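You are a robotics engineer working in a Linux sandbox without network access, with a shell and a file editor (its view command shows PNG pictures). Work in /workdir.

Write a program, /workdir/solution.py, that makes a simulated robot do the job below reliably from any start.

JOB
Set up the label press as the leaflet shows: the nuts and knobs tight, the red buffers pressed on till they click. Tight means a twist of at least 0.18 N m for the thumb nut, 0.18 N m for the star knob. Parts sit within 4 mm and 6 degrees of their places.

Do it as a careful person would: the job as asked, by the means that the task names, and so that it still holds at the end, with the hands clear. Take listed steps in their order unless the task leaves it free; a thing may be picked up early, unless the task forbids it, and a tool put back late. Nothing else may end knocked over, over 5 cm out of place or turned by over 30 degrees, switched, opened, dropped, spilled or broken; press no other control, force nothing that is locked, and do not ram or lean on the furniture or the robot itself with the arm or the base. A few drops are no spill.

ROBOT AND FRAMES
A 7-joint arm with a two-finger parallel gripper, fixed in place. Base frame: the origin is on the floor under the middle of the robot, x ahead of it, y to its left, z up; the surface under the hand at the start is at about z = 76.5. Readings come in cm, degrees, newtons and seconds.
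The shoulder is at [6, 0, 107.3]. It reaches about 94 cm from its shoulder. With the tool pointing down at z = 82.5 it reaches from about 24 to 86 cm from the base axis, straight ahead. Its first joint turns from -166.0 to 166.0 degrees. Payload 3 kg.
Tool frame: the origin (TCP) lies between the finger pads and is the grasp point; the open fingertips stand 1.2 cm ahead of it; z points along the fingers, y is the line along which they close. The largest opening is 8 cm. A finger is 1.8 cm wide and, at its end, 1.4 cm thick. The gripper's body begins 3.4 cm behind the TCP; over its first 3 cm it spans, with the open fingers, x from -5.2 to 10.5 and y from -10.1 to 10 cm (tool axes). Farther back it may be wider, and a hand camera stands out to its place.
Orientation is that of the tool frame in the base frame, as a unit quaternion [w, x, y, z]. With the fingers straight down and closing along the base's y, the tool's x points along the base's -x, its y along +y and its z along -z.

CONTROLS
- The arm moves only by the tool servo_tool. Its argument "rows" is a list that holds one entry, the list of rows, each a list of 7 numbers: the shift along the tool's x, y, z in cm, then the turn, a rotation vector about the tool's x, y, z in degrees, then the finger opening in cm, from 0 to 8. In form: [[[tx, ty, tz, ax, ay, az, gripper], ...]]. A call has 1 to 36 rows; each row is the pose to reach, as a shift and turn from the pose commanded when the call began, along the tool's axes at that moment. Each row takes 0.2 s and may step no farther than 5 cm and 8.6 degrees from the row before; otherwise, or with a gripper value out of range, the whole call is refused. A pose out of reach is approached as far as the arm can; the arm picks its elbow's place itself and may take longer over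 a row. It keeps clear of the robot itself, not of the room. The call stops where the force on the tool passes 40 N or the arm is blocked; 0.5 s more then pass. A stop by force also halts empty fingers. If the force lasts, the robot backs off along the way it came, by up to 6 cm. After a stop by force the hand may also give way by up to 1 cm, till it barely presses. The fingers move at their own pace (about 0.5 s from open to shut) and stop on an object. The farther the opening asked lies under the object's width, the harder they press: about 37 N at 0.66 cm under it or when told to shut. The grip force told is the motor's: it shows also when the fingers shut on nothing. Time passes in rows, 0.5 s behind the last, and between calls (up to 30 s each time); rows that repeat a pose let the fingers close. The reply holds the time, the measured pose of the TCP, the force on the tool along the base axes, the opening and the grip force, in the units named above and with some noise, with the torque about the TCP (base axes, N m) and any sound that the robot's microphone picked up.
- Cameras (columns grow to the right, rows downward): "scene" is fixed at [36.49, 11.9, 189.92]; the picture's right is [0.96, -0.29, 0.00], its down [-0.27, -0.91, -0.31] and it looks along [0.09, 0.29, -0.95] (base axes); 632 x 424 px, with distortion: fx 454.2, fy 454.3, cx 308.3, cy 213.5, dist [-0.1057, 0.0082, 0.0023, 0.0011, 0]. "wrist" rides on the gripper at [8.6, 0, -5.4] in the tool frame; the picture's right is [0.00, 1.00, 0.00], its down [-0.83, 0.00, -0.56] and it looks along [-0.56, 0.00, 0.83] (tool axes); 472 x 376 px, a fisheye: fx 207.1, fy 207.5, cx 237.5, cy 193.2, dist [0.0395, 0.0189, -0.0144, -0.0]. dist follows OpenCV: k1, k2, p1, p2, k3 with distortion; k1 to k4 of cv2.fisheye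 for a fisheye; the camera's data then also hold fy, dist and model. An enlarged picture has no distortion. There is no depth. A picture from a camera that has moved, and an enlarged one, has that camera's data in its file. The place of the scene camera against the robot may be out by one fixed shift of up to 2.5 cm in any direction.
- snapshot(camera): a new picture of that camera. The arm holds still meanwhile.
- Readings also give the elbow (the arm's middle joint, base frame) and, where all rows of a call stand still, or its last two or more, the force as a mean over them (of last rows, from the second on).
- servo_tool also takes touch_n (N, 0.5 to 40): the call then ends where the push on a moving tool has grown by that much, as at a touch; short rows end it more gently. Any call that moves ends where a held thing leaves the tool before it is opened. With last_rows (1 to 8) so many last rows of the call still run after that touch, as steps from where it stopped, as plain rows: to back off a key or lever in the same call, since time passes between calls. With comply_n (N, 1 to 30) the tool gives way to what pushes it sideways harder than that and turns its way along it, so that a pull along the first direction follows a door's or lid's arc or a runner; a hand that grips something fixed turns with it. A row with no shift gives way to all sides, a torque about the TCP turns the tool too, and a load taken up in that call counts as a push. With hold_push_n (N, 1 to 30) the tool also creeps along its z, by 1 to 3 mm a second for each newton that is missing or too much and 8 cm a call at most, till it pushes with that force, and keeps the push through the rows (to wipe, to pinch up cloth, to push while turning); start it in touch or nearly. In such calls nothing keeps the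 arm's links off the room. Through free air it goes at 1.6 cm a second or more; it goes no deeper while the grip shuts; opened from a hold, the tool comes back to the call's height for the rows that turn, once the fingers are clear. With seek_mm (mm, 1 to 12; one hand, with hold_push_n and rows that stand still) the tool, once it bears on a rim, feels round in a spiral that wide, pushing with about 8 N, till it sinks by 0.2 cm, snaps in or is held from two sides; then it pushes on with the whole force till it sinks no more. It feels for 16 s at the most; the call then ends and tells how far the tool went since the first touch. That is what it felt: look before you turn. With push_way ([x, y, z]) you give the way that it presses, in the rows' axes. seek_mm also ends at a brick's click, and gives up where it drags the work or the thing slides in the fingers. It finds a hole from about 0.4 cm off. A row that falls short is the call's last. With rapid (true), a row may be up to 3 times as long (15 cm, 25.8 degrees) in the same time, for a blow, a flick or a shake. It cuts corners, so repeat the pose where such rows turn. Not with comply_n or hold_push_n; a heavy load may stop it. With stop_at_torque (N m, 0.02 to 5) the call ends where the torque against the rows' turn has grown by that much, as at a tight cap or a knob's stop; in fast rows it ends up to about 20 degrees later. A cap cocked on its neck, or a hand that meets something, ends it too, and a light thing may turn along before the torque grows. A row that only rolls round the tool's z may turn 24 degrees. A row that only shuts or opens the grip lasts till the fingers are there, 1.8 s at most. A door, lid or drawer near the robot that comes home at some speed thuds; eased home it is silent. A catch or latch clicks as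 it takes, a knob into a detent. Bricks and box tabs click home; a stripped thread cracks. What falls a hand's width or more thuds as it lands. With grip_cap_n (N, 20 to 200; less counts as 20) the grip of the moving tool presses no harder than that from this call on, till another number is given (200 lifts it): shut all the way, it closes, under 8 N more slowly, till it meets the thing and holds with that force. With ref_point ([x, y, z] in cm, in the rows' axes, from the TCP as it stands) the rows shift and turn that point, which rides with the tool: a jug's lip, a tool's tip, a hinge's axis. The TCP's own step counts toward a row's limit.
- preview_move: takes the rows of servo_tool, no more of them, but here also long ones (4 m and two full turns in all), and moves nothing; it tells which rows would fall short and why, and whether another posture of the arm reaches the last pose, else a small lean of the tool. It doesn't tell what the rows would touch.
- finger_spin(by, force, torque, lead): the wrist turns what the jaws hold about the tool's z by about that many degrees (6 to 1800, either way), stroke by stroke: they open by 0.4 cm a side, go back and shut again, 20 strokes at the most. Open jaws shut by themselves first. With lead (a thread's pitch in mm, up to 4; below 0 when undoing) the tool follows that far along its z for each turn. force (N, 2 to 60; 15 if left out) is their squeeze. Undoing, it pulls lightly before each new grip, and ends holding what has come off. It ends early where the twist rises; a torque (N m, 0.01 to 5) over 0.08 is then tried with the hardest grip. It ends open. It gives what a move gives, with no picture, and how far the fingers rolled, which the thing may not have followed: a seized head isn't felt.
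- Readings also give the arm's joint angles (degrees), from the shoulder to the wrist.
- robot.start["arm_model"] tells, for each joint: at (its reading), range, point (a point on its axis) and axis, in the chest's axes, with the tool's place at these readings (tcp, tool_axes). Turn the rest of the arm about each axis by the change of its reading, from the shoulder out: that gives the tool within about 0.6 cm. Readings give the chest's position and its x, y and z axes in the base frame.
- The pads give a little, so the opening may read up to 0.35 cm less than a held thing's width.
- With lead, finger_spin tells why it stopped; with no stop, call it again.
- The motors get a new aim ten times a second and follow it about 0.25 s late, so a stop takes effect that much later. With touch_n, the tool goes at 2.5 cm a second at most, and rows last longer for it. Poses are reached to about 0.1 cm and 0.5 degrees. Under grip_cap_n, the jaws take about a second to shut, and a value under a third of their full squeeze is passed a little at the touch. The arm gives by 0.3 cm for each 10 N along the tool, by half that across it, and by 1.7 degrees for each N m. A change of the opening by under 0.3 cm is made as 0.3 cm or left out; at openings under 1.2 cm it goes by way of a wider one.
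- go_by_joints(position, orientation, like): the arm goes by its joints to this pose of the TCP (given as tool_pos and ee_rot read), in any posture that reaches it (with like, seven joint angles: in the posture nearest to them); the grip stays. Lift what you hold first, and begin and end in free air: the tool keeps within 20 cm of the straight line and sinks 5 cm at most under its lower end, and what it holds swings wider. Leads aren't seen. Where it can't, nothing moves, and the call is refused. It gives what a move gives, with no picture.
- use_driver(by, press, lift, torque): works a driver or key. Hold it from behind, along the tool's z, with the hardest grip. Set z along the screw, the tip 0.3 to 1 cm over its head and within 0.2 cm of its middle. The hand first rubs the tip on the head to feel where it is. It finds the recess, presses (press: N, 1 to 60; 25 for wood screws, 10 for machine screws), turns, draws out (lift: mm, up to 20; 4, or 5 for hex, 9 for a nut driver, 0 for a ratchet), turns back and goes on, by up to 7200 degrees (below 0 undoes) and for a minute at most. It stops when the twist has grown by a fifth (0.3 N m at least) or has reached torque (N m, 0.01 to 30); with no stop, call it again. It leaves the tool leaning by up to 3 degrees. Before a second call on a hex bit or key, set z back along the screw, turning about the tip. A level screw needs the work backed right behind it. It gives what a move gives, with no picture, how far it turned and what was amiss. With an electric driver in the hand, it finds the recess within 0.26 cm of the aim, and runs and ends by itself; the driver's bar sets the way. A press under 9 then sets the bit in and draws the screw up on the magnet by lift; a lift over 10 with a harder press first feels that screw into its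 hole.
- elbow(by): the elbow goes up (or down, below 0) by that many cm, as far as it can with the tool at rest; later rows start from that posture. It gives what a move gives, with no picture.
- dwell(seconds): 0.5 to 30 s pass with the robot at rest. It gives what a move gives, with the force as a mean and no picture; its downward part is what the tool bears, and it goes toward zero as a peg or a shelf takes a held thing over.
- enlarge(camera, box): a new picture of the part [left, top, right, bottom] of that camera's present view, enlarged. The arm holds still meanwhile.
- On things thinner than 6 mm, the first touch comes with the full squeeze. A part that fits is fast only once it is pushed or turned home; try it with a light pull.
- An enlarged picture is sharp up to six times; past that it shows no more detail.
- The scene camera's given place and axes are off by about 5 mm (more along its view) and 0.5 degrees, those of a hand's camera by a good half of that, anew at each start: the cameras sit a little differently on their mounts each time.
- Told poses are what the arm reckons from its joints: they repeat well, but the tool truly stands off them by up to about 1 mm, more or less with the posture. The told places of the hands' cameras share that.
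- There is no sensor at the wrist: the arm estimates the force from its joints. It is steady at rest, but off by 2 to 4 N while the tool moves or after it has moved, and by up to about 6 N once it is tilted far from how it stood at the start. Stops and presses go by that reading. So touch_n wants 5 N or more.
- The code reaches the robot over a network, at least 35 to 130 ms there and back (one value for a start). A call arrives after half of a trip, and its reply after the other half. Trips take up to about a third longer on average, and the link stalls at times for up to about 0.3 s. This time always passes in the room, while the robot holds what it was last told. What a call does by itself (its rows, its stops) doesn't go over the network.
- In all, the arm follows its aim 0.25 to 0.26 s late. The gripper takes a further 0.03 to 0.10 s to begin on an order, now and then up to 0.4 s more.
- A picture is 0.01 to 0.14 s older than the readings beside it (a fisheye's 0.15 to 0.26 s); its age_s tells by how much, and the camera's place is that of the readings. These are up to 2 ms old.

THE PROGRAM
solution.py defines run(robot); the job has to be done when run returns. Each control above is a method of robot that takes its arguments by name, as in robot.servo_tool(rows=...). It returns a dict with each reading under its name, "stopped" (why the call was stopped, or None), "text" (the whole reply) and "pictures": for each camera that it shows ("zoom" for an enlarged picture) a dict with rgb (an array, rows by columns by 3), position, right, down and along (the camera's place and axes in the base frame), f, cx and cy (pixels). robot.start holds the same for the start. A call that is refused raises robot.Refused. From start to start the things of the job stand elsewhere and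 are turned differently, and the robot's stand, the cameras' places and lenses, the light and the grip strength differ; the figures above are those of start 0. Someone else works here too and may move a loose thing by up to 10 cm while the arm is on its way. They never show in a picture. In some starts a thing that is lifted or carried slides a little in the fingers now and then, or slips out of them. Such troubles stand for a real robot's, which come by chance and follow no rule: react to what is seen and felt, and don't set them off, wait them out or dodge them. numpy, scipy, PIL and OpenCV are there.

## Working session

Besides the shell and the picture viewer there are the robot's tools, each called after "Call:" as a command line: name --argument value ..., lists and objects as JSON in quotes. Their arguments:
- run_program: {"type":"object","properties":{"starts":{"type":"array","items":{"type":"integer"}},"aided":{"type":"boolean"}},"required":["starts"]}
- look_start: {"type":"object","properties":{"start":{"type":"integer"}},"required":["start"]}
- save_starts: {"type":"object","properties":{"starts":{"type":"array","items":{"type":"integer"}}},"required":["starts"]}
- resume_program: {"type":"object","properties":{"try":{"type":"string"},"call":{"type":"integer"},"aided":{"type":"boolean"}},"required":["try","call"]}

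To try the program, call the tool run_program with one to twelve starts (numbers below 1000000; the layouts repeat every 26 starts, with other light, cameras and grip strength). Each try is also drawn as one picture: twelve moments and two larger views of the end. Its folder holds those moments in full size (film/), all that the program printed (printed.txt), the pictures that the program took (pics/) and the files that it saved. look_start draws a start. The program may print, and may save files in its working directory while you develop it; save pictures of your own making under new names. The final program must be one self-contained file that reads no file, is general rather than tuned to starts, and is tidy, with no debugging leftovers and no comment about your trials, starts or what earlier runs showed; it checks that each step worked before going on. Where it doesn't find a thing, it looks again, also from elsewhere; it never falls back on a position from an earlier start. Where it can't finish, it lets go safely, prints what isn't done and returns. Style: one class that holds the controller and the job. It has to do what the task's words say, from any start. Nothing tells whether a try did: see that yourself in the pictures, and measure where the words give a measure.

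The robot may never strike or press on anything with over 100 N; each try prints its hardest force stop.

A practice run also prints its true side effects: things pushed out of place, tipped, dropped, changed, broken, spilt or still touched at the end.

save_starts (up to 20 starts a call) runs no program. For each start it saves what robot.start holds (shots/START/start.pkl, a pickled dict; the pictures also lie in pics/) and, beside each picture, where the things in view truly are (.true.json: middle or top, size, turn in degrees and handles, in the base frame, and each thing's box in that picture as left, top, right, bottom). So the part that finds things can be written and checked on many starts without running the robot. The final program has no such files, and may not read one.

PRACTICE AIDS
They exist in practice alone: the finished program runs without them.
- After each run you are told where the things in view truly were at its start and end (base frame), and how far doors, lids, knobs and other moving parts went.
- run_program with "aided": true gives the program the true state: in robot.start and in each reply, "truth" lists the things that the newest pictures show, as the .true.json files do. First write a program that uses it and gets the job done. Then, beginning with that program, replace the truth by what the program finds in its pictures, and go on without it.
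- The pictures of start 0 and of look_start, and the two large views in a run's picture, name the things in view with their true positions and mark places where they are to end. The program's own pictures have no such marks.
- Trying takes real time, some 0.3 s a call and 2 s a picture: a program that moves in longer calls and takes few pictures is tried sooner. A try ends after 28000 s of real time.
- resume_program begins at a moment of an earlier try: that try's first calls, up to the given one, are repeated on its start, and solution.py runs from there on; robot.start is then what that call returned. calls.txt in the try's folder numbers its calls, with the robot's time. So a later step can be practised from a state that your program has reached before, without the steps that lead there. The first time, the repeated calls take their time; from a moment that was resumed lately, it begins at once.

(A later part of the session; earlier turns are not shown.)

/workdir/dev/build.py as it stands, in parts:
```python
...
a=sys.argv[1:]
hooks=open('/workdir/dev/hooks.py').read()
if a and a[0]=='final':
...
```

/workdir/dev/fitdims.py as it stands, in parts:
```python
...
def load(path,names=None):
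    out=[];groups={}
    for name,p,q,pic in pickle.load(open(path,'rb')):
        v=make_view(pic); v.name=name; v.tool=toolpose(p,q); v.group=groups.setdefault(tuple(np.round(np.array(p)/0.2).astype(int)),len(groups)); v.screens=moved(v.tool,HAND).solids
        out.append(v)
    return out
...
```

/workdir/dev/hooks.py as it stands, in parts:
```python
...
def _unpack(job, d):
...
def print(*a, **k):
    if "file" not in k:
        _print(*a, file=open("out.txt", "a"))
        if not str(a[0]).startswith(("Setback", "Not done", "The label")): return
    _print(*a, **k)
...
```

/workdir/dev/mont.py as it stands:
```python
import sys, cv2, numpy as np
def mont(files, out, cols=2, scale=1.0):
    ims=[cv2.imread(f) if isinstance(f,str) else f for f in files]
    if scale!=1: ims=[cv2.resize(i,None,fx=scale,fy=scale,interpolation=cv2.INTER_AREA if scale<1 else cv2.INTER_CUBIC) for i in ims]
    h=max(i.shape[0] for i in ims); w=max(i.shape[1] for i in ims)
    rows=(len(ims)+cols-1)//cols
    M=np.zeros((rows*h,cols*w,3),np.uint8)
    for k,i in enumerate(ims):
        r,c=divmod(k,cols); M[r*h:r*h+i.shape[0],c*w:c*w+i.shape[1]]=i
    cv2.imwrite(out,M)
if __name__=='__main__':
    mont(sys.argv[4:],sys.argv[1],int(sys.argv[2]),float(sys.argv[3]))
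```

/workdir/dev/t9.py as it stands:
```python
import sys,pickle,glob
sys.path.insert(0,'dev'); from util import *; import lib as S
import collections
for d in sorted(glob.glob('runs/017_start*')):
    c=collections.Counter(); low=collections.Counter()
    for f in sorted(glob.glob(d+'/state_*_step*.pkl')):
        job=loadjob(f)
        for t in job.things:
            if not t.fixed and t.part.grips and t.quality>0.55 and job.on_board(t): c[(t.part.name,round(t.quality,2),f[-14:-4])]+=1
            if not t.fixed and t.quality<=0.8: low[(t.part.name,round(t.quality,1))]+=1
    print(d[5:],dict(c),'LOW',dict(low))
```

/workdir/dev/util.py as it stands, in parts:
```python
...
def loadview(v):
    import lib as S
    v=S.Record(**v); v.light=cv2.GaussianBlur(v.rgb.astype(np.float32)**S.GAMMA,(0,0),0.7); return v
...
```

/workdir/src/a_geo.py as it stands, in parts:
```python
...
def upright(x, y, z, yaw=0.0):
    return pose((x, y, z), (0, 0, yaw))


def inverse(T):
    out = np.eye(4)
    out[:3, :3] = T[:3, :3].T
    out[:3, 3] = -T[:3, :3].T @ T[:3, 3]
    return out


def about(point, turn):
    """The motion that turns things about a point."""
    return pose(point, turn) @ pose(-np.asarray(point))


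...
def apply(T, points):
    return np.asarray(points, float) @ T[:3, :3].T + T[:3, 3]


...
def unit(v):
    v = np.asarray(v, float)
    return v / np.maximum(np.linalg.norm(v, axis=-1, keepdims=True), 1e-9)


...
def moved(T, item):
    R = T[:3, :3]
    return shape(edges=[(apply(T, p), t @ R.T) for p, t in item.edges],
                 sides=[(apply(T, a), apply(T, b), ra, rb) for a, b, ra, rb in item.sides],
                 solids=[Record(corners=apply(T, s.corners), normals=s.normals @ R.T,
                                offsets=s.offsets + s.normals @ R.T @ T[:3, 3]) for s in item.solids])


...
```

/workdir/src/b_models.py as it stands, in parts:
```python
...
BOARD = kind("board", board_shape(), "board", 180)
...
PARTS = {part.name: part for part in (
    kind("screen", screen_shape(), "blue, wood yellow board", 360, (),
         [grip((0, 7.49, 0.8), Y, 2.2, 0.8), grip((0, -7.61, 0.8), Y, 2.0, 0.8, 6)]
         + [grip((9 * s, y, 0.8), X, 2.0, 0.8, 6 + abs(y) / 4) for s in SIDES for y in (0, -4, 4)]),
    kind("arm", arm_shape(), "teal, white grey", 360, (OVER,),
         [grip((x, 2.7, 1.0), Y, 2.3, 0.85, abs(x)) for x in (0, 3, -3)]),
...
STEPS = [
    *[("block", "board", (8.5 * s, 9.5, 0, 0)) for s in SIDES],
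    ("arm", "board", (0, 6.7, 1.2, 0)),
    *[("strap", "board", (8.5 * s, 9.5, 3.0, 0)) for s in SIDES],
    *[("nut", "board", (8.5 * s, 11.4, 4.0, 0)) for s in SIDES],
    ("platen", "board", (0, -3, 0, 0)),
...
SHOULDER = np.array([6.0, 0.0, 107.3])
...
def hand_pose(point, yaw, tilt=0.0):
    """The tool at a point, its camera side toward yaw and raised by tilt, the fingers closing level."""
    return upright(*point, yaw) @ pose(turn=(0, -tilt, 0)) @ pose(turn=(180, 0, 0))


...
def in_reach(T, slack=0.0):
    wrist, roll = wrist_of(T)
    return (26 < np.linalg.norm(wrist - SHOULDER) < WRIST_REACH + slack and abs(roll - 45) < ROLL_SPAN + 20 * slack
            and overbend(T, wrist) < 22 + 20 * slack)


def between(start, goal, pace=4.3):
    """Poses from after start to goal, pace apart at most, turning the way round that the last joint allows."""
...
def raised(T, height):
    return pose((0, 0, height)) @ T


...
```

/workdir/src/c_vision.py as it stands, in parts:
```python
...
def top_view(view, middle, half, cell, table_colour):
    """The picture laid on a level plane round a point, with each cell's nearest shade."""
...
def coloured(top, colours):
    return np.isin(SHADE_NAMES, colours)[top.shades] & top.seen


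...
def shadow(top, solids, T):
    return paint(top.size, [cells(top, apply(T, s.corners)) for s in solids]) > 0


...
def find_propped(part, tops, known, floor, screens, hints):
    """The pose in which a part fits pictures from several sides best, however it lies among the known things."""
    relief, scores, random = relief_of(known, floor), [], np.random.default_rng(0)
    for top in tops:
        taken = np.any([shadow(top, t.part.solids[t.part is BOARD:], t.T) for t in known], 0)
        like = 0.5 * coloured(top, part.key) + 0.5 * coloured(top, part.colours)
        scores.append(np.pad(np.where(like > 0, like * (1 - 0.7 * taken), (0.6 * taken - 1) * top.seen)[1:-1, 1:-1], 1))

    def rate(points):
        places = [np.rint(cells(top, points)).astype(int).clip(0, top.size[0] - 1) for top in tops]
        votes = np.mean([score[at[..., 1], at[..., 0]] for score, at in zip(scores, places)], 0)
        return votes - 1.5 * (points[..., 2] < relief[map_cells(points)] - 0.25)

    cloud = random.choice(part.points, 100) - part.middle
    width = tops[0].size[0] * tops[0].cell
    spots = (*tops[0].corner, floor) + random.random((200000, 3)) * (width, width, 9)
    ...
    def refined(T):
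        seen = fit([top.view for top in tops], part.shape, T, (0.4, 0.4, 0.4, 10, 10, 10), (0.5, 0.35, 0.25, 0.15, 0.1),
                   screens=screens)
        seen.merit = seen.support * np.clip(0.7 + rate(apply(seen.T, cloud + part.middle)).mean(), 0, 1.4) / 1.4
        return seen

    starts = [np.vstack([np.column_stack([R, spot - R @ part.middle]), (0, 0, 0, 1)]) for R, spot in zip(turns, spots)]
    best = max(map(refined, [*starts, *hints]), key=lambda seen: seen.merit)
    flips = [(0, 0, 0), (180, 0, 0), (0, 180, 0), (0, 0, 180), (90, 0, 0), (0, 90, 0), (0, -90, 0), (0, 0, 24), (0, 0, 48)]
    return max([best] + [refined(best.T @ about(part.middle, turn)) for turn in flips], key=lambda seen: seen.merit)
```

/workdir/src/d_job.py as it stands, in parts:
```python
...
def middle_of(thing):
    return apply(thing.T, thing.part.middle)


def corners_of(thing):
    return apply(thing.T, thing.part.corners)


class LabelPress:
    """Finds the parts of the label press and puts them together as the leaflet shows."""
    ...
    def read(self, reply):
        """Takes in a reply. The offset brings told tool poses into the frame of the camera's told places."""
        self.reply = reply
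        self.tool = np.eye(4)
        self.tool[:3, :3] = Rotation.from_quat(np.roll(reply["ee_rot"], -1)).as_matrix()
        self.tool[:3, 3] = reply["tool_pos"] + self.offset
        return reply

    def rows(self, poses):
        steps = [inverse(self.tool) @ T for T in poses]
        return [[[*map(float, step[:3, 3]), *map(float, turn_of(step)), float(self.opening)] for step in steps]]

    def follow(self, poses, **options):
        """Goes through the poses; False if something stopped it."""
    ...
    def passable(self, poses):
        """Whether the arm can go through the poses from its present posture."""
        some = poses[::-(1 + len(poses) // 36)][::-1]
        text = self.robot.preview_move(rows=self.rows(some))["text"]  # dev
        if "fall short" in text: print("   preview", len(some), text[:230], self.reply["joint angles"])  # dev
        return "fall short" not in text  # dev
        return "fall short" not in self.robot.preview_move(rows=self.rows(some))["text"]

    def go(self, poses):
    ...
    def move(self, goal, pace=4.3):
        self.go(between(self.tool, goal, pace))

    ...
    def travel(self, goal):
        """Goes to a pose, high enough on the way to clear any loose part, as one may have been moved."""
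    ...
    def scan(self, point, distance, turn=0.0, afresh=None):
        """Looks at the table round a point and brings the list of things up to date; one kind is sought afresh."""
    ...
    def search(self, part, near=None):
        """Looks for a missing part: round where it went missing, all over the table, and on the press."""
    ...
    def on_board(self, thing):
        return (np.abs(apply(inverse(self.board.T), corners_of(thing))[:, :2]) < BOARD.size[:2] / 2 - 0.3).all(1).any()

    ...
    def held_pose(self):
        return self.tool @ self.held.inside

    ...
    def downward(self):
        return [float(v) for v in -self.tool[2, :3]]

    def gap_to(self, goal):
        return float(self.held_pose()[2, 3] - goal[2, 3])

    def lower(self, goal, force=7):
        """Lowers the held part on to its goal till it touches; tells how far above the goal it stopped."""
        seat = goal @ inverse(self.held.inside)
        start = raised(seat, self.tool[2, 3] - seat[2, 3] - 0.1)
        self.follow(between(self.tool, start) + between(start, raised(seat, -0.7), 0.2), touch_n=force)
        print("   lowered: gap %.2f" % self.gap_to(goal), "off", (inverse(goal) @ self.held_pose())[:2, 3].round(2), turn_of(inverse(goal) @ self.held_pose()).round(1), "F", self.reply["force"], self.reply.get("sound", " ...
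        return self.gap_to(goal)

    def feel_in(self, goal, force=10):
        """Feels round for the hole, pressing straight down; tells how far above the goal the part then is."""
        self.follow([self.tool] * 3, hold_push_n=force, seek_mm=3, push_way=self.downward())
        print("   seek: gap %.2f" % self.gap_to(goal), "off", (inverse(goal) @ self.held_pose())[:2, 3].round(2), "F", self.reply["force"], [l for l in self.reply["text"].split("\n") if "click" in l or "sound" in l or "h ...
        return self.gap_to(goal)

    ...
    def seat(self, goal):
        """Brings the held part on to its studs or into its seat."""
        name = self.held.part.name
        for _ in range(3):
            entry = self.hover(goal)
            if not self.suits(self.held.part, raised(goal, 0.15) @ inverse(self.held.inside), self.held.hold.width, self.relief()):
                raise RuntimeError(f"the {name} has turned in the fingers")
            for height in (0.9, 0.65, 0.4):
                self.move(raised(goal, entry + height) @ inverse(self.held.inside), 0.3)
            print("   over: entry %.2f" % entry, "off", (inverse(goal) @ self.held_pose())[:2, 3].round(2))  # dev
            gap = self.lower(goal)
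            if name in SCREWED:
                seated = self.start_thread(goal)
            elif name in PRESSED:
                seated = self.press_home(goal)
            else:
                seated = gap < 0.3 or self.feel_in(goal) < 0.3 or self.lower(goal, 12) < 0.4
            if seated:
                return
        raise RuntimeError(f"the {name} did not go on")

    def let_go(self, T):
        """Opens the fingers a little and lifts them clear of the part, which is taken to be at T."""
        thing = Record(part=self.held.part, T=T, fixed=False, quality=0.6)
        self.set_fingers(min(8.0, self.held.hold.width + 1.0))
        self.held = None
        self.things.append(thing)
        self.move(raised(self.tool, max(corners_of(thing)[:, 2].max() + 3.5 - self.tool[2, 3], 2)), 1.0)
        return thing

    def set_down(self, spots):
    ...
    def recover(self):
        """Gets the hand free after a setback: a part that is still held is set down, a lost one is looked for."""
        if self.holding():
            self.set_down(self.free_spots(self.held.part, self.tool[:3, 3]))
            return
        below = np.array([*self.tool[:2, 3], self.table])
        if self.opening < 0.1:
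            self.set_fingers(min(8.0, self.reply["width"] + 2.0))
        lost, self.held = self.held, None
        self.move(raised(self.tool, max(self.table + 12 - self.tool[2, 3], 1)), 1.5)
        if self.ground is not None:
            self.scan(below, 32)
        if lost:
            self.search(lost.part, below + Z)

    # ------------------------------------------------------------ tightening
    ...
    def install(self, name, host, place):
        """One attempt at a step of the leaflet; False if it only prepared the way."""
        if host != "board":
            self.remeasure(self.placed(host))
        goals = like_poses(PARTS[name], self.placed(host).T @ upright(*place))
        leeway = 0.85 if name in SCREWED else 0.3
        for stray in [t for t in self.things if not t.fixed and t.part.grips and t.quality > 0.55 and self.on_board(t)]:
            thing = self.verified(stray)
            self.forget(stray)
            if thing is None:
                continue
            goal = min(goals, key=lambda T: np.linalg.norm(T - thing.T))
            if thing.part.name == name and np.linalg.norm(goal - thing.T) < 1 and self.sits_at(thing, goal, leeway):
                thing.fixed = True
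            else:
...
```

```bash
cd /workdir; sed -n 1,75p runs/019_start28/out.txt | grep -v preview | cut -c1-230 | sed -n '4,60p'
```

```text
   straightened [0.8, -18.6, -21.3, 144.5, -8.2, 53.2, -14.6] None
[('screen', 0.92), ('arm', 0.91), ('clamp', 0.85), ('strap', 0.79), ('buffer', 0.83), ('buffer', 0.87), ('platen', 0.89), ('knob', 0.8), ('nut', 0.83), ('stand', 0.96), ('squeegee', 0.88), ('block', 0.78), ('peg', 0.93), ('knob', 
STEP 0 block t 62.7 call 46 cpu 15
  shifting block
  pick block support 0.99 [-0.    0.04 -0.08] tilt 40 roll -63 w 2.2 cost 8.1
   width 2.18 grip 35.9 F [1.0, -0.6, 3.0] at [-0.51 -0.    0.64]
   in hand 0.88 [-0.02  0.05 -0.04 -0.19  0.38 -0.23] | free 0.90 [-0.02  0.05 -0.09] [-0.2 -0.7 -0.2] 
   lowered: gap 0.00 off [-0.07  0.04] [ 0.4  0.1 -0.1] F [0.7, 0.3, 2.7] 
STEP 0 block t 101.4 call 63 cpu 25
   straightened [1.3, -18.8, -21.9, 144.6, -8.3, 53.0, -14.3] None
  pick block support 0.98 [ 0.08 -0.04 -0.04] tilt 0 roll -67 w 2.2 cost 0.8
   width 2.18 grip 36.2 F [-0.2, -1.9, 1.8] at [0.04 0.   0.38]
   in hand 0.93 [-0.17  0.06 -0.03  0.16 -0.08  0.13] | free 0.99 [-0.13  0.07 -0.09] [ 0.2 -0.4 -0.1] 
   over: entry 4.60 off [-0.   -0.01]
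   lowered: gap 3.27 off [-0.   -0.15] [ 0.2 -0.3 -0.2] F [5.0, 2.5, 0.7] 
   stopped: stopped in row 3: it sank and bears again, or is held from two sides; the commanded pose is now the measured one 144.2
   seek: gap 0.02 off [ 0.06 -0.16] F [2.5, -2.0, 1.8] []
   placed support 1.00 [ 0.04 -0.19 -0.01] [-0.3 -0.1 -0.8]
STEP 1 block t 148.9 call 91 cpu 32
  pick block support 0.95 [-0.02 -0.05 -0.14] tilt 20 roll 27 w 6.2 cost 3.5
   width 6.17 grip 36.0 F [0.4, -2.9, 3.7] at [ 0.45 -0.    1.06]
   in hand 0.83 [-0.16  0.01  0.    0.43  0.44 -0.46] | free 0.83 [-0.16  0.01  0.01] [ 0.5  0.9 -0.4] 
   over: entry 4.60 off [ 0.05 -0.02]
   lowered: gap 0.08 off [ 0.01 -0.  ] [ 0.1 -0.2 -0. ] F [-0.5, -2.4, 2.7] 
   placed support 0.95 [ 0.07 -0.03  0.  ] [ 0.1 -0.4 -0.1]
STEP 2 arm t 183.5 call 111 cpu 33
  pick arm support 0.83 [ 0.11 -0.03 -0.09] tilt 0 roll -54 w 2.3 cost 0.8
   width 2.38 grip 36.2 F [-0.8, -1.6, 1.8] at [0.1  0.   0.94]
   in hand 0.93 [ 0.01  0.04 -0.02 -0.22  0.04 -0.21] | free 0.93 [ 0.03  0.05 -0.06] [-0.6  0.2 -0.2] 
   over: entry 1.76 off [0.09 0.01]
   lowered: gap 0.03 off [0.04 0.07] [-0.1 -0.2  0.1] F [-0.4, -1.4, -0.7] 
   placed support 0.90 [-0.    0.09  0.07] [ 0.2  0.1 -0.1]
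STEP 3 strap t 218.6 call 131 cpu 39
  pick strap support 1.00 [ 0.03 -0.06 -0.05] tilt 0 roll -42 w 2.2 cost 0.9
   width 2.11 grip 35.7 F [-0.8, -1.8, 0.9] at [0.01 0.   0.9 ]
   in hand 0.79 [-0.01  0.02 -0.04 -0.09 -0.38 -0.  ] | free 0.78 [ 0.08  0.01 -0.11] [ 0.1  0.  -0.1] 
   over: entry 1.60 off [-0.03 -0.04]
   lowered: gap 0.58 off [-0.06 -0.08] [-0.1  0.2 -0.3] F [3.0, 2.1, 1.3] 
   seek: gap 0.03 off [-0.03 -0.08] F [-1.9, 12.9, 5.0] []
   miss [ 0.4 -0.7  0.3] [0. 0. 0.] [11.6, 31.4, 23.8, 115.5, -18.6, 37.9, 1.5] None
Setback: the arm did not get where it was sent
STEP 3 strap t 271.3 call 154 cpu 47
  pick strap support 1.00 [-0.    0.02 -0.06] tilt 0 roll 84 w 2.2 cost 2.2
   width 2.11 grip 36.2 F [-1.6, -1.0, 3.6] at [-0.01 -0.    0.96]
   in hand 0.75 [-0.12  0.06 -0.03  0.04 -0.31  0.24] | free 0.77 [ 0.06  0.06 -0.12] [0.  0.2 0.2] 
   over: entry 1.60 off [-0.06 -0.02]
   lowered: gap 1.68 off [ 0.03 -0.04] [-0.2  0.2 -0.2] F [0.0, 0.5, 3.9] 
   seek: gap 0.97 off [ 0.04 -0.08] F [5.5, 6.0, 9.8] []
   lowered: gap 0.99 off [ 0.04 -0.1 ] [ 0.1 -0.1 -0.1] F [0.4, -2.1, 3.5] 
   in hand 0.74 [-0.11 -0.03 -0.03 -0.06 -1.36  0.04] | free 0.79 [ 0.16 -0.03 -0.17] [-0.1 -0.6 -0.1] 
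   over: entry 1.60 off [-0.02  0.04]
   lowered: gap 1.39 off [ 0.1  -0.04] [-0.2  0.3 -0.1] F [-0.3, -0.5, 3.0] 
   seek: gap 0.95 off [-0.04 -0.13] F [10.9, 7.6, 5.8] []
   lowered: gap 1.00 off [-0.01 -0.2 ] [-0.4  0.2 -0.1] F [0.6, 0.2, 1.8] 
   in hand 0.38 [ 0.04 -0.03 -0.01 -0.12 -0.27  1.01] | free 0.75 [ 0.2   0.   -0.33] [ 0.  -4.  -0.1] SLID
   over: entry 1.60 off [ 0.04 -0.04]
   lowered: gap 1.15 off [-0.05 -0.02] [ 0.  -0.4  0.2] F [1.1, -2.9, 3.5] 
```

```bash
cd /workdir; for s in 36 31 33 35 52 55 58 61 64 67; do echo == $s; grep -v "preview\|straightened\|no way\|TIGHTEN" runs/019_start$s/out.txt | grep -A7 "CHAOS drop\|slipped\|stopped: .*force" | grep "CHAOS drop\|slipped\|examined\|truth\|shifting\|STEP\|stopped\|Setback" | grep -v "CHAOS slip" | cut -c1-170; done
```

```text
== 36
Setback: the block slipped out of the fingers
STEP 0 block t 88.1 call 61 cpu 22
  examined block support 0.97 merit 0.84 [47.5 42.5 78. ] tilt 0
     truth [([47.4, 42.5, 78.0], 0), ([46.4, 58.7, 76.0], 0)]
STEP 1 block t 110.3 call 72 cpu 28
CHAOS drop strap board [ 46.6 -10.8   8.2]
STEP 3 strap t 204.8 call 132 cpu 42
== 31
CHAOS drop strap board [15.3 -1.   8.2]
  examined strap support 0.42 merit 0.29 [59.1 23.2 78.6] tilt 170
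     truth [([58.9, 23.2, 78.6], 0)]
  examined strap support 0.53 merit 0.29 [58.5 58.7 78.5] tilt 57
     truth []
  examined strap support 0.94 merit 0.67 [59.  23.3 78.6] tilt 180
     truth [([58.9, 23.2, 78.6], 0)]
   stopped: stopped in row 4: the force on the tool passed its limit at 40 N (the readings are from after the stop); the commanded pose is now the measured one 758.9
== 33
CHAOS drop strap board [6.7 9.7 8.2]
  examined strap support 0.96 merit 0.75 [46.3 36.9 80.1] tilt 180
     truth [([46.3, 36.8, 80.1], 0)]
STEP 3 strap t 220.1 call 133 cpu 38
  examined strap support 0.96 merit 0.78 [46.3 36.9 80. ] tilt 0
     truth [([46.3, 36.8, 80.1], 0)]
  shifting strap
== 35
CHAOS drop block board [-8.8  9.5  8.4]
  examined block support 0.87 merit 0.63 [21.4 59.5 77.1] tilt 90
     truth [([47.4, 42.4, 78.0], 0), ([21.3, 59.5, 77.2], 90)]
STEP 1 block t 150.9 call 97 cpu 33
  examined block support 0.92 merit 0.77 [21.3 59.6 77.1] tilt 89
     truth [([21.3, 59.5, 77.2], 90)]
  shifting block
CHAOS drop strap board [33.3  3.3  8.1]
STEP 3 strap t 313.1 call 183 cpu 64
== 52
CHAOS drop strap board [8.8 9.4 8.3]
STEP 3 strap t 315.7 call 195 cpu 58
  examined strap support 0.86 merit 0.85 [56.2 41.4 77. ] tilt 0
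     truth [([56.1, 41.4, 77.0], 0)]
  shifting strap
CHAOS drop nut board [ 5.1 -3.6  8.3]
STEP 5 nut t 527.3 call 308 cpu 103
  examined nut support 0.73 merit 0.73 [40.5 35.  77.3] tilt 4
     truth [([40.4, 35.0, 77.2], 0)]
  shifting nut
== 55
CHAOS drop block board [-2.3  6.4  8.4]
STEP 1 block t 131.7 call 81 cpu 29
   stopped: stopped in row 6: the force on the tool passed its limit at 40 N (the readings are from after the stop); the commanded pose is now the measured one 148.3
STEP 1 block t 151.8 call 91 cpu 34
  shifting block
CHAOS drop strap board [-9.7  8.3  8.1]
STEP 4 strap t 361.4 call 205 cpu 71
== 58
Setback: the block slipped out of the fingers
STEP 1 block t 255.9 call 163 cpu 56
CHAOS drop strap board [ 8.6 11.4  8.3]
STEP 3 strap t 376.4 call 224 cpu 76
== 61
CHAOS drop strap board [-4.7  6.7  8.5]
  examined strap support 0.92 merit 0.65 [36.  49.6 79.6] tilt 165
     truth [([35.9, 49.6, 79.6], 15), ([47.4, 42.5, 80.0], 2)]
STEP 4 strap t 259.5 call 168 cpu 51
  examined strap support 0.98 merit 0.70 [35.9 49.5 79.6] tilt 165
     truth [([35.9, 49.6, 79.6], 15), ([47.4, 42.5, 80.0], 2)]
  shifting strap
== 64
CHAOS drop strap board [8.5 9.8 8. ]
STEP 3 strap t 289.2 call 183 cpu 44
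  examined strap support 0.98 merit 0.96 [62.2 35.3 76.9] tilt 180
     truth [([62.1, 35.4, 77.0], 0)]
  shifting strap
== 67
Setback: the block slipped out of the fingers
STEP 0 block t 91.1 call 64 cpu 20
Setback: the strap slipped out of the fingers
STEP 3 strap t 236.5 call 149 cpu 37
  examined strap support 0.92 merit 0.92 [53.2 33.2 77. ] tilt 0
     truth [([56.1, 19.3, 75.0], 0), ([53.3, 33.3, 77.0], 0)]
  shifting strap
CHAOS drop strap board [-16.8   7.3   8.2]
STEP 4 strap t 347.9 call 212 cpu 58
  examined strap support 0.87 merit 0.86 [31.4 55.2 77. ] tilt 0
     truth [([31.5, 55.3, 77.0], 0)]
  shifting strap
```

```bash
cd /workdir; grep -A8 "^14[0-9] " runs/019_start28/log.txt | sed -n 1,9p | cut -c1-330; echo; grep -v "preview" runs/019_start55/out.txt | sed -n 10,34p | cut -c1-200; grep -B2 "passed its limit" runs/019_start55/log.txt | cut -c1-330;  echo;  grep -v "preview" runs/019_start31/out.txt | grep -B8 -A8 "passed its" | cut -c1-200; grep -B2 "passed its limit" runs/019_start31/log.txt | cut -c1-330; ls runs/019_start31/*examine*
```

```text
140 servo_tool {'rows': 4} -> time: 235.7 | tool_pos: [57.08, 17.57, 77.83] | ee_rot: [0.001, 0.194, 0.981, 0.002] | force: [-0.3, -2.7, 0.7] | torque: [0.03, 0.03, -0.05] | width: 2.11 | grip_force: 35.6 | joint angles: [11.4, 29.8, 6.7, 127.7, -8.3, 22.8, 47.2] | joints allow a turn about the tool's z of: [120.0, -290.0]
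141 preview_move {'rows': 15} -> every row is in reach
142 servo_tool {'rows': 16} -> time: 239.5 | tool_pos: [54.39, 35.31, 83.57] | ee_rot: [0.001, -0.381, 0.925, 0.002] | force: [1.5, -1.1, 1.2] | torque: [-0.05, 0.17, 0.15] | width: 2.11 | grip_force: 36.2 | joint angles: [12.5, 31.3, 23.7, 116.0, -20.2, 36.5, 4.8] | joints allow a turn about the tool's z of: [160.0, -240.0]
143 enlarge {'camera': 'wrist', 'box': [177, 190, 305, 318]} -> 3.19 times; it has an f, cx and cy of its own
144 servo_tool {'rows': 3} -> time: 241.9 | tool_pos: [54.39, 35.38, 83.3] | ee_rot: [-0.002, -0.385, 0.923, -0.001] | force: [1.1, 0.4, 1.3] | torque: [-0.14, 0.01, 0.16] | width: 2.11 | grip_force: 36.1 | joint angles: [12.7, 31.8, 23.6, 115.5, -20.5, 37.1, 4.5] | joints allow a turn about the tool's z of: [160.0, -240.0]
145 servo_tool {'rows': 3} -> time: 243.1 | tool_pos: [54.3, 35.31, 82.91] | ee_rot: [-0.009, -0.385, 0.923, 0.001] | force: [1.4, -0.6, 1.6] | torque: [0.01, 0.19, 0.35] | width: 2.11 | grip_force: 35.5 | joint angles: [12.6, 32.3, 23.7, 115.2, -20.2, 37.5, 4.2] | joints allow a turn about the tool's z of: [160.0, -240.0]
146 servo_tool {'rows': 2} -> time: 244.0 | tool_pos: [54.4, 35.33, 82.8] | ee_rot: [-0.002, -0.385, 0.923, -0.001] | force: [-0.6, -0.7, 0.5] | torque: [-0.05, -0.07, 0.23] | width: 2.11 | grip_force: 36.1 | joint angles: [12.9, 32.3, 23.3, 115.4, -20.8, 36.6, 4.7] | joints allow a turn about the tool's z of: [160.0, -240.0]
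147 servo_tool {'rows': 15, 'touch_n': 7} -> time: 246.6 | tool_pos: [54.45, 35.33, 81.33] | ee_rot: [-0.002, -0.381, 0.925, -0.001] | force: [3.0, 2.1, 1.3] | torque: [0.25, -0.06, 0.11] | width: 2.11 | grip_force: 36.2 | joint angles: [13.7, 34.0, 22.3, 115.1, -21.7, 35.0, 5.7] | joints allow a turn about the tool's z of: [160
148 servo_tool {'rows': 3, 'hold_push_n': 10, 'seek_mm': 3, 'push_way': [-0.004458473347582064, 0.0003257423378107919, 0.9999900079037485]} -> time: 264.4 | tool_pos: [54.46, 35.35, 80.78] | ee_rot: [-0.011, -0.39, 0.921, 0.006] | force: [-1.9, 12.9, 5.0] | mean force: [1.39, -0.71, 9.14] | torque: [0.05, 0.07, -0.34] | width: 2

   lowered: gap 0.06 off [ 0.03 -0.01] [ 0.  -0.2  0. ] F [-0.3, 1.4, -0.6] 
   placed support 0.93 [ 0.07  0.   -0.01] [ 0.  -0.2  0.1]
STEP 1 block t 98.0 call 61 cpu 23
  pick block support 0.95 [-0.01  0.08  0.21] tilt 0 roll 67 w 2.2 cost 0.8
   width 2.18 grip 30.5 F [-0.6, 0.9, -0.2] at [0.07 0.   0.42]
CHAOS drop block board [-2.3  6.4  8.4]
Setback: CHAOS slip
STEP 1 block t 131.7 call 81 cpu 29
   stopped: stopped in row 6: the force on the tool passed its limit at 40 N (the readings are from after the stop); the commanded pose is now the measured one 148.3
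   dragged [0. 3. 0.] [-0.8, 1.4, 0.9]
STEP 1 block t 151.8 call 91 cpu 34
  shifting block
  pick block support 0.98 [-0.05  0.05 -0.02] tilt 0 roll 20 w 6.2 cost 2.2
   width 6.19 grip 30.1 F [0.0, 1.6, -0.5] at [0.02 0.   0.89]
   in hand 0.99 [-0.04  0.05 -0.02 -0.16  0.13 -0.09] | free 0.98 [-0.02  0.05 -0.05] [-0.2  0.5 -0.1] 
   lowered: gap 0.01 off [-0.01 -0.04] [-0.1  0.1 -0.1] F [-0.9, 1.3, 0.3] 
STEP 1 block t 186.1 call 108 cpu 37
  shifting block
  pick block support 0.91 [ 0.04  0.1  -0.3 ] tilt 25 roll -23 w 6.2 cost 3.4
   width 6.19 grip 30.0 F [-0.4, 2.4, -0.4] at [ 0.49 -0.    1.04]
   in hand 0.93 [-0.09 -0.01 -0.03 -0.21 -0.14 -0.14] | free 0.93 [-0.06 -0.   -0.06] [-0.4 -0.2 -0.4] 
   lowered: gap -0.07 off [-0.01  0.09] [ 0.2 -0.1 -0.1] F [0.1, 2.5, 0.5] 
STEP 1 block t 225.7 call 125 cpu 46
  pick block support 0.93 [-0.05  0.04  0.45] tilt 0 roll 72 w 6.2 cost 0.0
   width 6.19 grip 30.1 F [0.3, 1.7, -0.9] at [-0.05  0.   -0.06]
87 servo_tool {'rows': 11} -> time: 144.4 | tool_pos: [48.13, 51.75, 78.84] | ee_rot: [0.0, -0.383, 0.924, 0.001] | force: [0.1, 1.0, -1.5] | torque: [-0.22, 0.12, 0.0] | width: 0.0 | grip_force: 23.8 | joint angles: [70.4, 46.2, -21.6, 97.6, 24.1, 40.8, -8.6] | joints allow a turn about the tool's z of: [140.0, -240.0]
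88 servo_tool {'rows': 10, 'touch_n': 6} -> time: 146.6 | tool_pos: [48.18, 51.72, 77.92] | ee_rot: [0.0, -0.383, 0.924, 0.001] | force: [-0.2, 1.3, -0.6] | torque: [-0.06, 0.03, 0.12] | width: 0.0 | grip_force: 23.5 | joint angles: [70.8, 47.5, -22.0, 97.1, 25.4, 40.4, -9.4] | joints allow a turn about the tool's z of: [140.0, 
89 servo_tool {'rows': 8, 'hold_push_n': 7, 'push_way': [0.0007656432102640169, -0.0018471392331173672, 0.999998000931566]} -> time: 148.3 | tool_pos: [48.23, 53.37, 77.91] | ee_rot: [0.0, -0.383, 0.924, 0.0] | force: [-0.8, 1.4, 0.9] | torque: [-0.06, -0.12, 0.05] | width: 0.0 | grip_force: 0.0 | joint angles: [70.8, 49.3, -21.

   over: entry 1.60 off [0.01 0.01]
   lowered: gap 0.04 off [-0.01 -0.  ] [0.1 0.  0.4] F [1.4, 0.0, 4.0] 
   placed support 0.94 [-0.05 -0.04  0.07] [ 0.  -0.1  0.5]
STEP 5 nut t 728.5 call 445 cpu 166
  pick nut support 0.84 [-0.11 -0.09  0.  ] tilt 0 roll 178 w 2.55 cost 0.2
   width 2.5 grip 44.3 F [1.9, 1.0, 2.2] at [-0.03  0.    0.26]
   in hand 0.94 [ 0.    0.03  0.01  0.36  0.5  -0.  ] | free 0.95 [-0.14  0.03  0.11] [ 0.6 -0.   0. ] 
   over: entry 0.60 off [ 0.02 -0.04]
   stopped: stopped in row 4: the force on the tool passed its limit at 40 N (the readings are from after the stop); the commanded pose is now the measured one 758.9
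   lowered: gap 0.58 off [ 0.06 -0.18] [-0.3  0.1 -0.5] F [0.6, 0.5, 0.1] 
   rolled: gap 0.50 off [-0.03 -0.21] F [-2.6, -3.3, 7.1]
   pulled: rise 0.01 F [0.3, -1.8, -4.1]
   placed support 0.93 [ 0.   -0.28  0.42] [ 0.1 -0.3 96.2]
TIGHTEN 5 t 773.3 call 468
   straightened [61.9, -6.0, 5.1, 134.7, 0.8, 51.0, 66.3] None
Setback: the arm finds no way to where it has to go
TIGHTEN 5 t 782.3 call 485
459 servo_tool {'rows': 3} -> time: 756.6 | tool_pos: [62.82, 36.95, 83.14] | ee_rot: [-0.001, 0.965, 0.26, 0.002] | force: [-0.5, 1.1, -0.1] | torque: [-0.03, -0.07, 0.13] | width: 2.5 | grip_force: 44.3 | joint angles: [2.8, 47.1, 35.4, 95.2, -34.3, 48.8, -157.5] | joints allow a turn about the tool's z of: [320.0, -60.0]
460 servo_tool {'rows': 2} -> time: 757.5 | tool_pos: [62.94, 36.91, 82.93] | ee_rot: [0.003, 0.964, 0.265, -0.001] | force: [-0.4, 1.5, 1.5] | torque: [-0.12, -0.05, 0.23] | width: 2.5 | grip_force: 44.0 | joint angles: [3.1, 47.6, 35.2, 94.5, -34.5, 49.5, -158.0] | joints allow a turn about the tool's z of: [320.0, -60.0]
461 servo_tool {'rows': 10, 'touch_n': 7} -> time: 758.9 | tool_pos: [63.05, 36.81, 82.5] | ee_rot: [0.004, 0.966, 0.257, -0.001] | force: [0.6, 0.5, 0.1] | torque: [-0.04, 0.12, -0.1] | width: 2.46 | grip_force: 44.0 | joint angles: [3.4, 48.0, 34.8, 94.3, -34.6, 49.2, -157.1] | joints allow a turn about the tool's z of: [320.0
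runs/019_start31/f327_examine.pkl
runs/019_start31/f327_examine_strap.jpg
runs/019_start31/f354_examine.pkl
runs/019_start31/f354_examine_strap.jpg
runs/019_start31/f363_examine.pkl
runs/019_start31/f363_examine_strap.jpg
runs/019_start31/f372_examine.pkl
runs/019_start31/f372_examine_strap.jpg
```

```bash
cd /workdir; grep -E "^(148|149|150|151) " runs/019_start28/log.txt | cut -c1-640; python3 dev/mont.py /tmp/m.png 1 0.55 runs/019_start31/f327_examine_strap.jpg runs/019_start31/f372_examine_strap.jpg; ls runs/019_start55/f0[78]*
```

```text
148 servo_tool {'rows': 3, 'hold_push_n': 10, 'seek_mm': 3, 'push_way': [-0.004458473347582064, 0.0003257423378107919, 0.9999900079037485]} -> time: 264.4 | tool_pos: [54.46, 35.35, 80.78] | ee_rot: [-0.011, -0.39, 0.921, 0.006] | force: [-1.9, 12.9, 5.0] | mean force: [1.39, -0.71, 9.14] | torque: [0.05, 0.07, -0.34] | width: 2.11 | grip_force: 36.0 | joint angles: [13.5, 35.1, 22.4, 114.2, -20.5, 35.7, 3.3] | joints allow a turn about the tool's z of: [160.0, -240.0] | the tool went since the first touch: [0.01, 0.01, -0.01]
149 servo_tool {'rows': 3} -> time: 266.1 | tool_pos: [54.47, 35.34, 80.78] | ee_rot: [-0.011, -0.389, 0.921, 0.006] | force: [1.3, -1.1, 0.7] | mean force: [1.28, -0.81, 0.79] | torque: [-0.04, -0.01, -0.05] | width: 3.2 | grip_force: 0.0 | joint angles: [13.5, 35.1, 22.4, 114.2, -20.5, 35.7, 3.4] | joints allow a turn about the tool's z of: [160.0, -240.0]
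150 servo_tool {'rows': 5} -> time: 267.7 | tool_pos: [54.69, 34.54, 83.52] | ee_rot: [-0.011, -0.389, 0.921, 0.006] | force: [0.4, -2.2, -0.1] | torque: [0.13, 0.13, -0.12] | width: 3.2 | grip_force: 0.0 | joint angles: [11.6, 31.4, 23.8, 115.5, -18.6, 37.9, 1.5] | joints allow a turn about the tool's z of: [160.0, -230.0]
151 servo_tool {'rows': 3} -> time: 268.8 | tool_pos: [54.65, 34.63, 86.41] | ee_rot: [-0.014, -0.39, 0.921, 0.004] | force: [0.7, -1.4, 0.9] | torque: [0.07, 0.04, 0.12] | width: 3.2 | grip_force: 0.0 | joint angles: [10.7, 28.2, 25.3, 115.5, -16.6, 41.4, 0.4] | joints allow a turn about the tool's z of: [160.0, -230.0]
runs/019_start55/f081_scan.jpg
runs/019_start55/f081_scan.pkl
runs/019_start55/f084_scan.jpg
runs/019_start55/f084_scan.pkl
```

View /tmp/m.png

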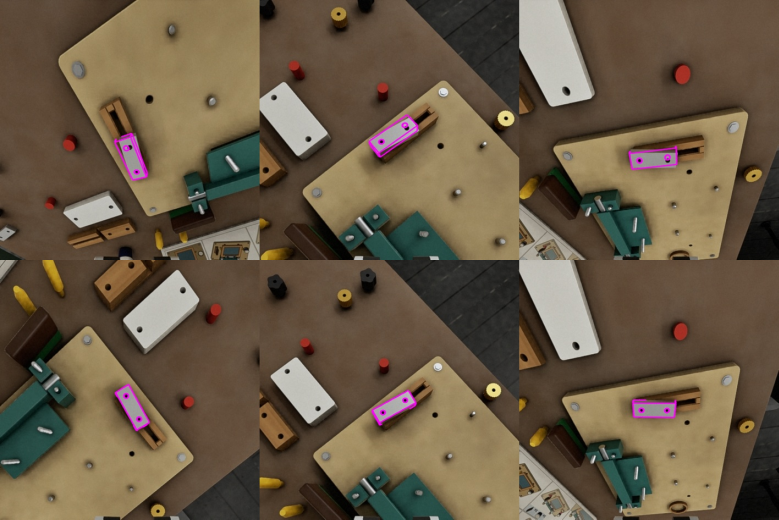

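```bash
cd /workdir; ls runs/019_start55/f0[89]*jpg runs/019_start55/f1[012]*jpg; python3 dev/mont.py /tmp/m.png 3 0.8 runs/019_start55/f084_scan.jpg $(ls runs/019_start55/f09*scan.jpg | head -1) $(ls runs/019_start55/f09*pick*.jpg | head -1)
```

```text
runs/019_start55/f081_scan.jpg
runs/019_start55/f084_scan.jpg
runs/019_start55/f094_scan.jpg
runs/019_start55/f097_pick_block.jpg
runs/019_start55/f103_check_hold_block.jpg
runs/019_start55/f111_scan.jpg
runs/019_start55/f114_pick_block.jpg
runs/019_start55/f120_check_hold_block.jpg
runs/019_start55/f128_scan.jpg
```

View /tmp/m.png

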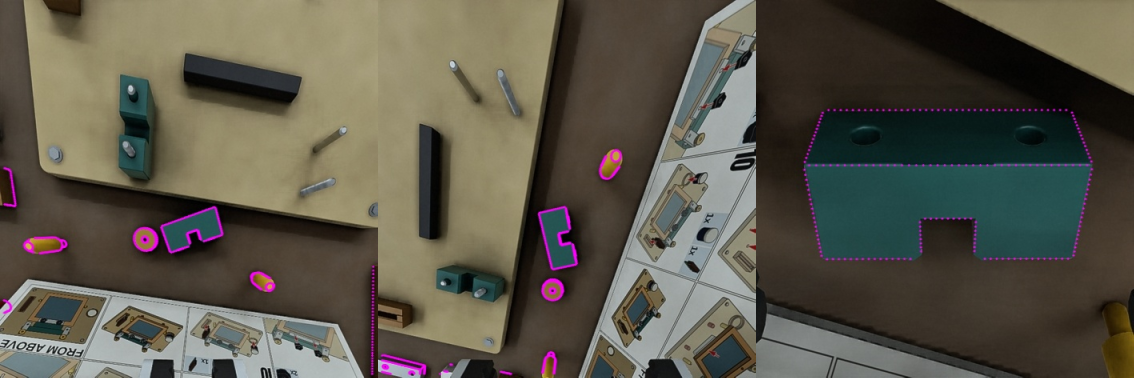

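```bash
cd /workdir; cat > dev/ed.py <<'EOF'
V, J, M, G, H = 'src/c_vision.py', 'src/d_job.py', 'src/b_models.py', 'src/a_geo.py', 'dev/hooks.py'
def sub(path, old, new):
    s = open(path).read()
    assert s.count(old) == 1, (path, old[:60], s.count(old))
    open(path, 'w').write(s.replace(old, new))
EOF
python3 - <<'EOF'
import sys; sys.path.insert(0,'dev'); from ed import *
sub(J, '''        some = poses[::-(1 + len(poses) // 36)][::-1]
        text = self.robot.preview_move(rows=self.rows(some))["text"]  # dev
        if "fall short" in text: print("   preview", len(some), text[:230], self.reply["joint angles"])  # dev
        return "fall short" not in text  # dev
        return "fall short" not in self.robot.preview_move(rows=self.rows(some))["text"]
''', '''        rows = np.array(self.rows(poses[::-(1 + len(poses) // 36)][::-1]))
        turns = rows[0, :, 3:6]
        for before, turn in zip(turns, turns[1:]):
            if np.linalg.norm(turn - before) > 180:
                turn -= 360 * unit(turn)
        text = self.robot.preview_move(rows=rows.tolist())["text"]
        if "fall short" in text: print("   preview", len(turns), text[17:230], self.reply["joint angles"])  # dev
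        return "fall short" not in text
''')
sub(V, '''        taken = np.any([shadow(top, t.part.solids[t.part is BOARD:], t.T) for t in known], 0)
        like = 0.5 * coloured(top, part.key) + 0.5 * coloured(top, part.colours)
        scores.append(np.pad(np.where(like > 0, like * (1 - 0.7 * taken), (0.6 * taken - 1) * top.seen)[1:-1, 1:-1], 1))
''', '''        like, unlike = 0.5 * coloured(top, part.key) + 0.5 * coloured(top, part.colours), -1.0 * top.seen
        for thing in known:
            cover = shadow(top, thing.part.solids[thing.part is BOARD:], thing.T)
            unlike[cover] = -0.5
            if set(thing.part.key) & set(part.colours):
                like[cover] = np.minimum(like[cover], 0.3)
        scores.append(np.pad(np.where(like > 0, like, unlike)[1:-1, 1:-1], 1))
''')
sub(V, '''    flips = [(0, 0, 0), (180, 0, 0), (0, 180, 0), (0, 0, 180), (90, 0, 0), (0, 90, 0), (0, -90, 0), (0, 0, 24), (0, 0, 48)]
    return max([best] + [refined(best.T @ about(part.middle, turn)) for turn in flips], key=lambda seen: seen.merit)
''', '''    for turn in [*random.normal(0, 10, (16, 3)), *180 * np.eye(3), *90 * np.eye(3), *-90 * np.eye(3), 24 * Z, 48 * Z]:
        best = max(best, refined(best.T @ about(part.middle, turn)), key=lambda seen: seen.merit)
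    return best
''')
sub(J, '''            self.scan(below, 32)
        if lost:
            self.search(lost.part, below + Z)
''', '''            self.scan(below, 32)
            self.search(lost.part if lost else PARTS[STEPS[self.done][0]], below + Z)
''')
sub(J, "if not t.fixed and t.part.grips and t.quality > 0.55 and self.on_board(t)]:", "if not t.fixed and t.part.grips and self.on_board(t)]:")
sub(J, '''                seated = gap < 0.3 or self.feel_in(goal) < 0.3 or self.lower(goal, 12) < 0.4
''', '''                seated = gap < 0.3 or self.push(goal) < 0.3 or self.feel_in(goal) < 0.3 or self.lower(goal, 12) < 0.4
''')
sub(J, '''    def feel_in(self, goal, force=10):
''', '''    def push(self, goal):
        """Presses the held part down lightly; tells how far above the goal it then is."""
        self.follow([self.tool] * 8, hold_push_n=8, push_way=self.downward())
        print("   push: gap %.2f" % self.gap_to(goal), "off", (inverse(goal) @ self.held_pose())[:2, 3].round(2), "F", self.reply["force"])  # dev
        return self.gap_to(goal)

    def feel_in(self, goal, force=10):
''')
sub(J, '''        self.move(raised(self.tool, max(corners_of(thing)[:, 2].max() + 3.5 - self.tool[2, 3], 2)), 1.0)
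        return thing
''', '''        clear = raised(self.tool, max(corners_of(thing)[:, 2].max() + 3.5 - self.tool[2, 3], 2))
        self.follow(between(self.tool, clear, 1.0) + [clear])
        return thing
''')
EOF
python3 dev/build.py; export OMP_NUM_THREADS=1 OPENBLAS_NUM_THREADS=1; sed -i 's/t.quality>0.55 and //' dev/t9.py; sed -i "s/,'LOW',dict(low)//; s/017_start/01[79]_start/" dev/t9.py; python3 dev/t9.py | grep -v "{}" | cut -c1-250
cat > dev/t11.py <<'EOF'
import sys,pickle,glob
sys.path.insert(0,'dev'); from util import *; import lib as S
for f in sorted(glob.glob(sys.argv[1])):
    d=pickle.load(open(f,'rb'))
    class R: start=pickle.load(open('/workdir/shots/0/start.pkl','rb'))
    job=S.LabelPress(R); S._unpack(job,d['before']); part=S.PARTS[d['name']]; point=d['point']
    tops=[S.top_view(loadview(v),point,13+part.size.max()/2,0.1,job.table_colour) for v in d['views']]
    known=[t for t in job.things if t.fixed or t.quality>0.8]
    screens=[s for t in known if np.linalg.norm(S.middle_of(t)-point)<25 for s in S.moved(t.T,t.part.shape).solids]
    t0=time.time(); r=S.find_propped(part,tops,known,job.table,screens,()); m=S.apply(r.T,part.middle)
    tr=min((t for t in d['truth'] if d['name'] in t['name']),key=lambda t:np.linalg.norm(t['centre']-m),default=None)
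    print(f[5:22],d['name'],'old %.2f/%.2f'%(d['out'].support,d['out'].merit),'new %.2f/%.2f'%(r.support,r.merit),'tilt %.0f'%np.degrees(np.arccos(np.clip(r.T[2,2],-1,1))),tr and (tr['tilt'],(m-tr['centre']).round(1)),'%.0fs'%(time.time()-t0))
EOF
python3 dev/t11.py 'runs/019_start[356]*/f*_examine.pkl'
cat > dev/x7.py <<'EOF'
def experiment(job):
    rng = np.random.default_rng(0)
    for k in range(12):
        r, az, roll, tilt = rng.uniform(45, 75), rng.uniform(-10, 85), (-95, 185)[k % 2] + rng.uniform(-10, 10), rng.choice([0, 0, 20, 40])
        p = SHOULDER * (1, 1, 0) + apply(upright(0, 0, 0, az), (r, 0, 108))
        T = hand_pose(p, az + 180 + roll, tilt)
        print("CASE %.0f %.0f %.0f %d" % (r, az, roll, tilt), in_reach(T))
        if in_reach(T):
            try: job.travel(T); print("    J", job.reply["joint angles"])
            except RuntimeError as e: print("    failed", e)
EOF
python3 dev/build.py dev/x7.py
```

```text
017_start36 {('peg', 0.89, '352_step11'): 1}
019_start31 {('strap', 0.85, '_363_step3'): 1}
019_start33 {('strap', 0.85, '_133_step3'): 1}
019_start36 {('block', 0.89, '_061_step0'): 1}
019_start52 {('strap', 0.84, '_195_step3'): 1, ('nut', 0.86, '_308_step5'): 1}
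019_start61 {('strap', 0.85, '_168_step4'): 1}
019_start64 {('strap', 0.85, '_183_step3'): 1}
019_start67 {('strap', 0.93, '_149_step3'): 1, ('strap', 1.0, '_212_step4'): 1}
019_start31/f327_ strap old 0.42/0.29 new 0.96/0.96 tilt 180 (0, array([ 0.1,  0.1, -0. ])) 9s
019_start31/f354_ strap old 0.53/0.29 new 0.75/0.37 tilt 106 (0, array([ 2.4, 33.5,  2.8])) 6s
019_start31/f363_ strap old 0.94/0.67 new 0.56/0.56 tilt 29 (0, array([0.1, 0.2, 0.6])) 9s
019_start31/f372_ strap old 0.98/0.76 new 0.98/0.98 tilt 1 (0, array([ 0.1,  0.1, -0.1])) 8s
019_start33/f133_ strap old 0.96/0.75 new 0.96/0.96 tilt 180 (0, array([-0. ,  0.1, -0. ])) 9s
019_start33/f142_ strap old 0.96/0.78 new 0.99/0.99 tilt 178 (0, array([-0. ,  0.1, -0.1])) 8s
019_start35/f097_ block old 0.87/0.63 new 0.87/0.76 tilt 90 (90, array([ 0.1,  0. , -0.1])) 8s
019_start35/f109_ block old 0.92/0.77 new 0.92/0.92 tilt 89 (90, array([ 0. ,  0.1, -0.1])) 9s
019_start36/f070_ block old 0.97/0.84 new 0.97/0.87 tilt 0 (0, array([0.1, 0. , 0. ])) 8s
019_start52/f204_ strap old 0.86/0.85 new 0.88/0.87 tilt 0 (0, array([ 0.1,  0. , -0. ])) 8s
019_start52/f317_ nut old 0.73/0.73 new 0.48/0.48 tilt 66 (0, array([0.3, 0. , 0.3])) 7s
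019_start61/f168_ strap old 0.92/0.65 new 0.92/0.92 tilt 15 (15, array([ 0.1, -0. ,  0. ])) 8s
019_start61/f177_ strap old 0.98/0.70 new 0.98/0.98 tilt 15 (15, array([ 0. , -0.1, -0. ])) 8s
019_start64/f192_ strap old 0.98/0.96 new 0.98/0.96 tilt 180 (0, array([ 0.1, -0.1, -0.1])) 9s
019_start67/f158_ strap old 0.92/0.92 new 0.58/0.58 tilt 32 (0, array([-0.1,  0. ,  0.3])) 9s
019_start67/f221_ strap old 0.87/0.86 new 0.91/0.89 tilt 180 (0, array([-0.1, -0.1, -0. ])) 8s
```

Call:
run_program --starts '[1]' --aided true

```text
start 1: the program ran to its end; ended at 127 s after 35 calls; force stops 0; side effects: none; picture: runs/020_start1/film.png
truly, at the start (base frame, cm): bearing block middle [78.0, 37.8, 76.0], turned 52.0 degrees; bearing strap middle [55.4, 6.9, 75.0], turned 58.0 degrees; guide peg middle [44.1, 17.9, 77.2], turned -166.0 degrees; bearing block middle [47.7, 23.2, 76.0], turned -155.0 degrees; bearing strap middle [71.3, 9.0, 75.0], turned -73.0 degrees; guide peg middle [67.8, 23.1, 77.2], turned 166.0 degrees; hinge arm middle [6.2, 62.4, 76.4], turned -45.0 degrees; label platen middle [57.6, 15.2, 75.3], turned -50.0 degrees; label screen middle [17.9, 82.2, 75.3], turned 156.0 degrees; screen clamp middle [3.6, 53.1, 75.0], turned -45.0 degrees; label squeegee middle [70.0, 40.8, 77.2], turned -136.0 degrees; sealed ink pot middle [81.7, 13.2, 76.6], turned 162.0 degrees; thumb nut middle [31.5, 21.2, 75.2], turned 147.0 degrees; rubber buffer middle [68.4, 3.6, 75.4], turned -146.0 degrees; thumb nut middle [64.3, 0.4, 75.2], turned -111.0 degrees; rubber buffer middle [54.6, 29.7, 75.4], turned 86.0 degrees
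truly, at the end (base frame, cm): bearing block middle [78.0, 37.8, 76.0], turned 52.0 degrees; bearing strap middle [55.4, 6.9, 75.0], turned 58.0 degrees; guide peg middle [44.1, 17.9, 77.2], turned -166.0 degrees; bearing block middle [47.7, 23.2, 76.0], turned -155.0 degrees; bearing strap middle [71.3, 9.0, 75.0], turned -73.0 degrees; guide peg middle [67.8, 23.1, 77.2], turned 166.0 degrees; hinge arm middle [6.2, 62.4, 76.4], turned -45.0 degrees; label platen middle [57.6, 15.2, 75.3], turned -50.0 degrees; label screen middle [17.9, 82.2, 75.3], turned 156.0 degrees; screen clamp middle [3.6, 53.1, 75.0], turned -45.0 degrees; label squeegee middle [70.0, 40.8, 77.2], turned -136.0 degrees; sealed ink pot middle [81.7, 13.2, 76.6], turned 162.0 degrees; thumb nut middle [31.5, 21.2, 75.2], turned 147.0 degrees; rubber buffer middle [68.4, 3.6, 75.4], turned -146.0 degrees; thumb nut middle [64.3, 0.4, 75.2], turned -111.0 degrees; rubber buffer middle [54.6, 29.7, 75.4], turned 86.0 degrees
```

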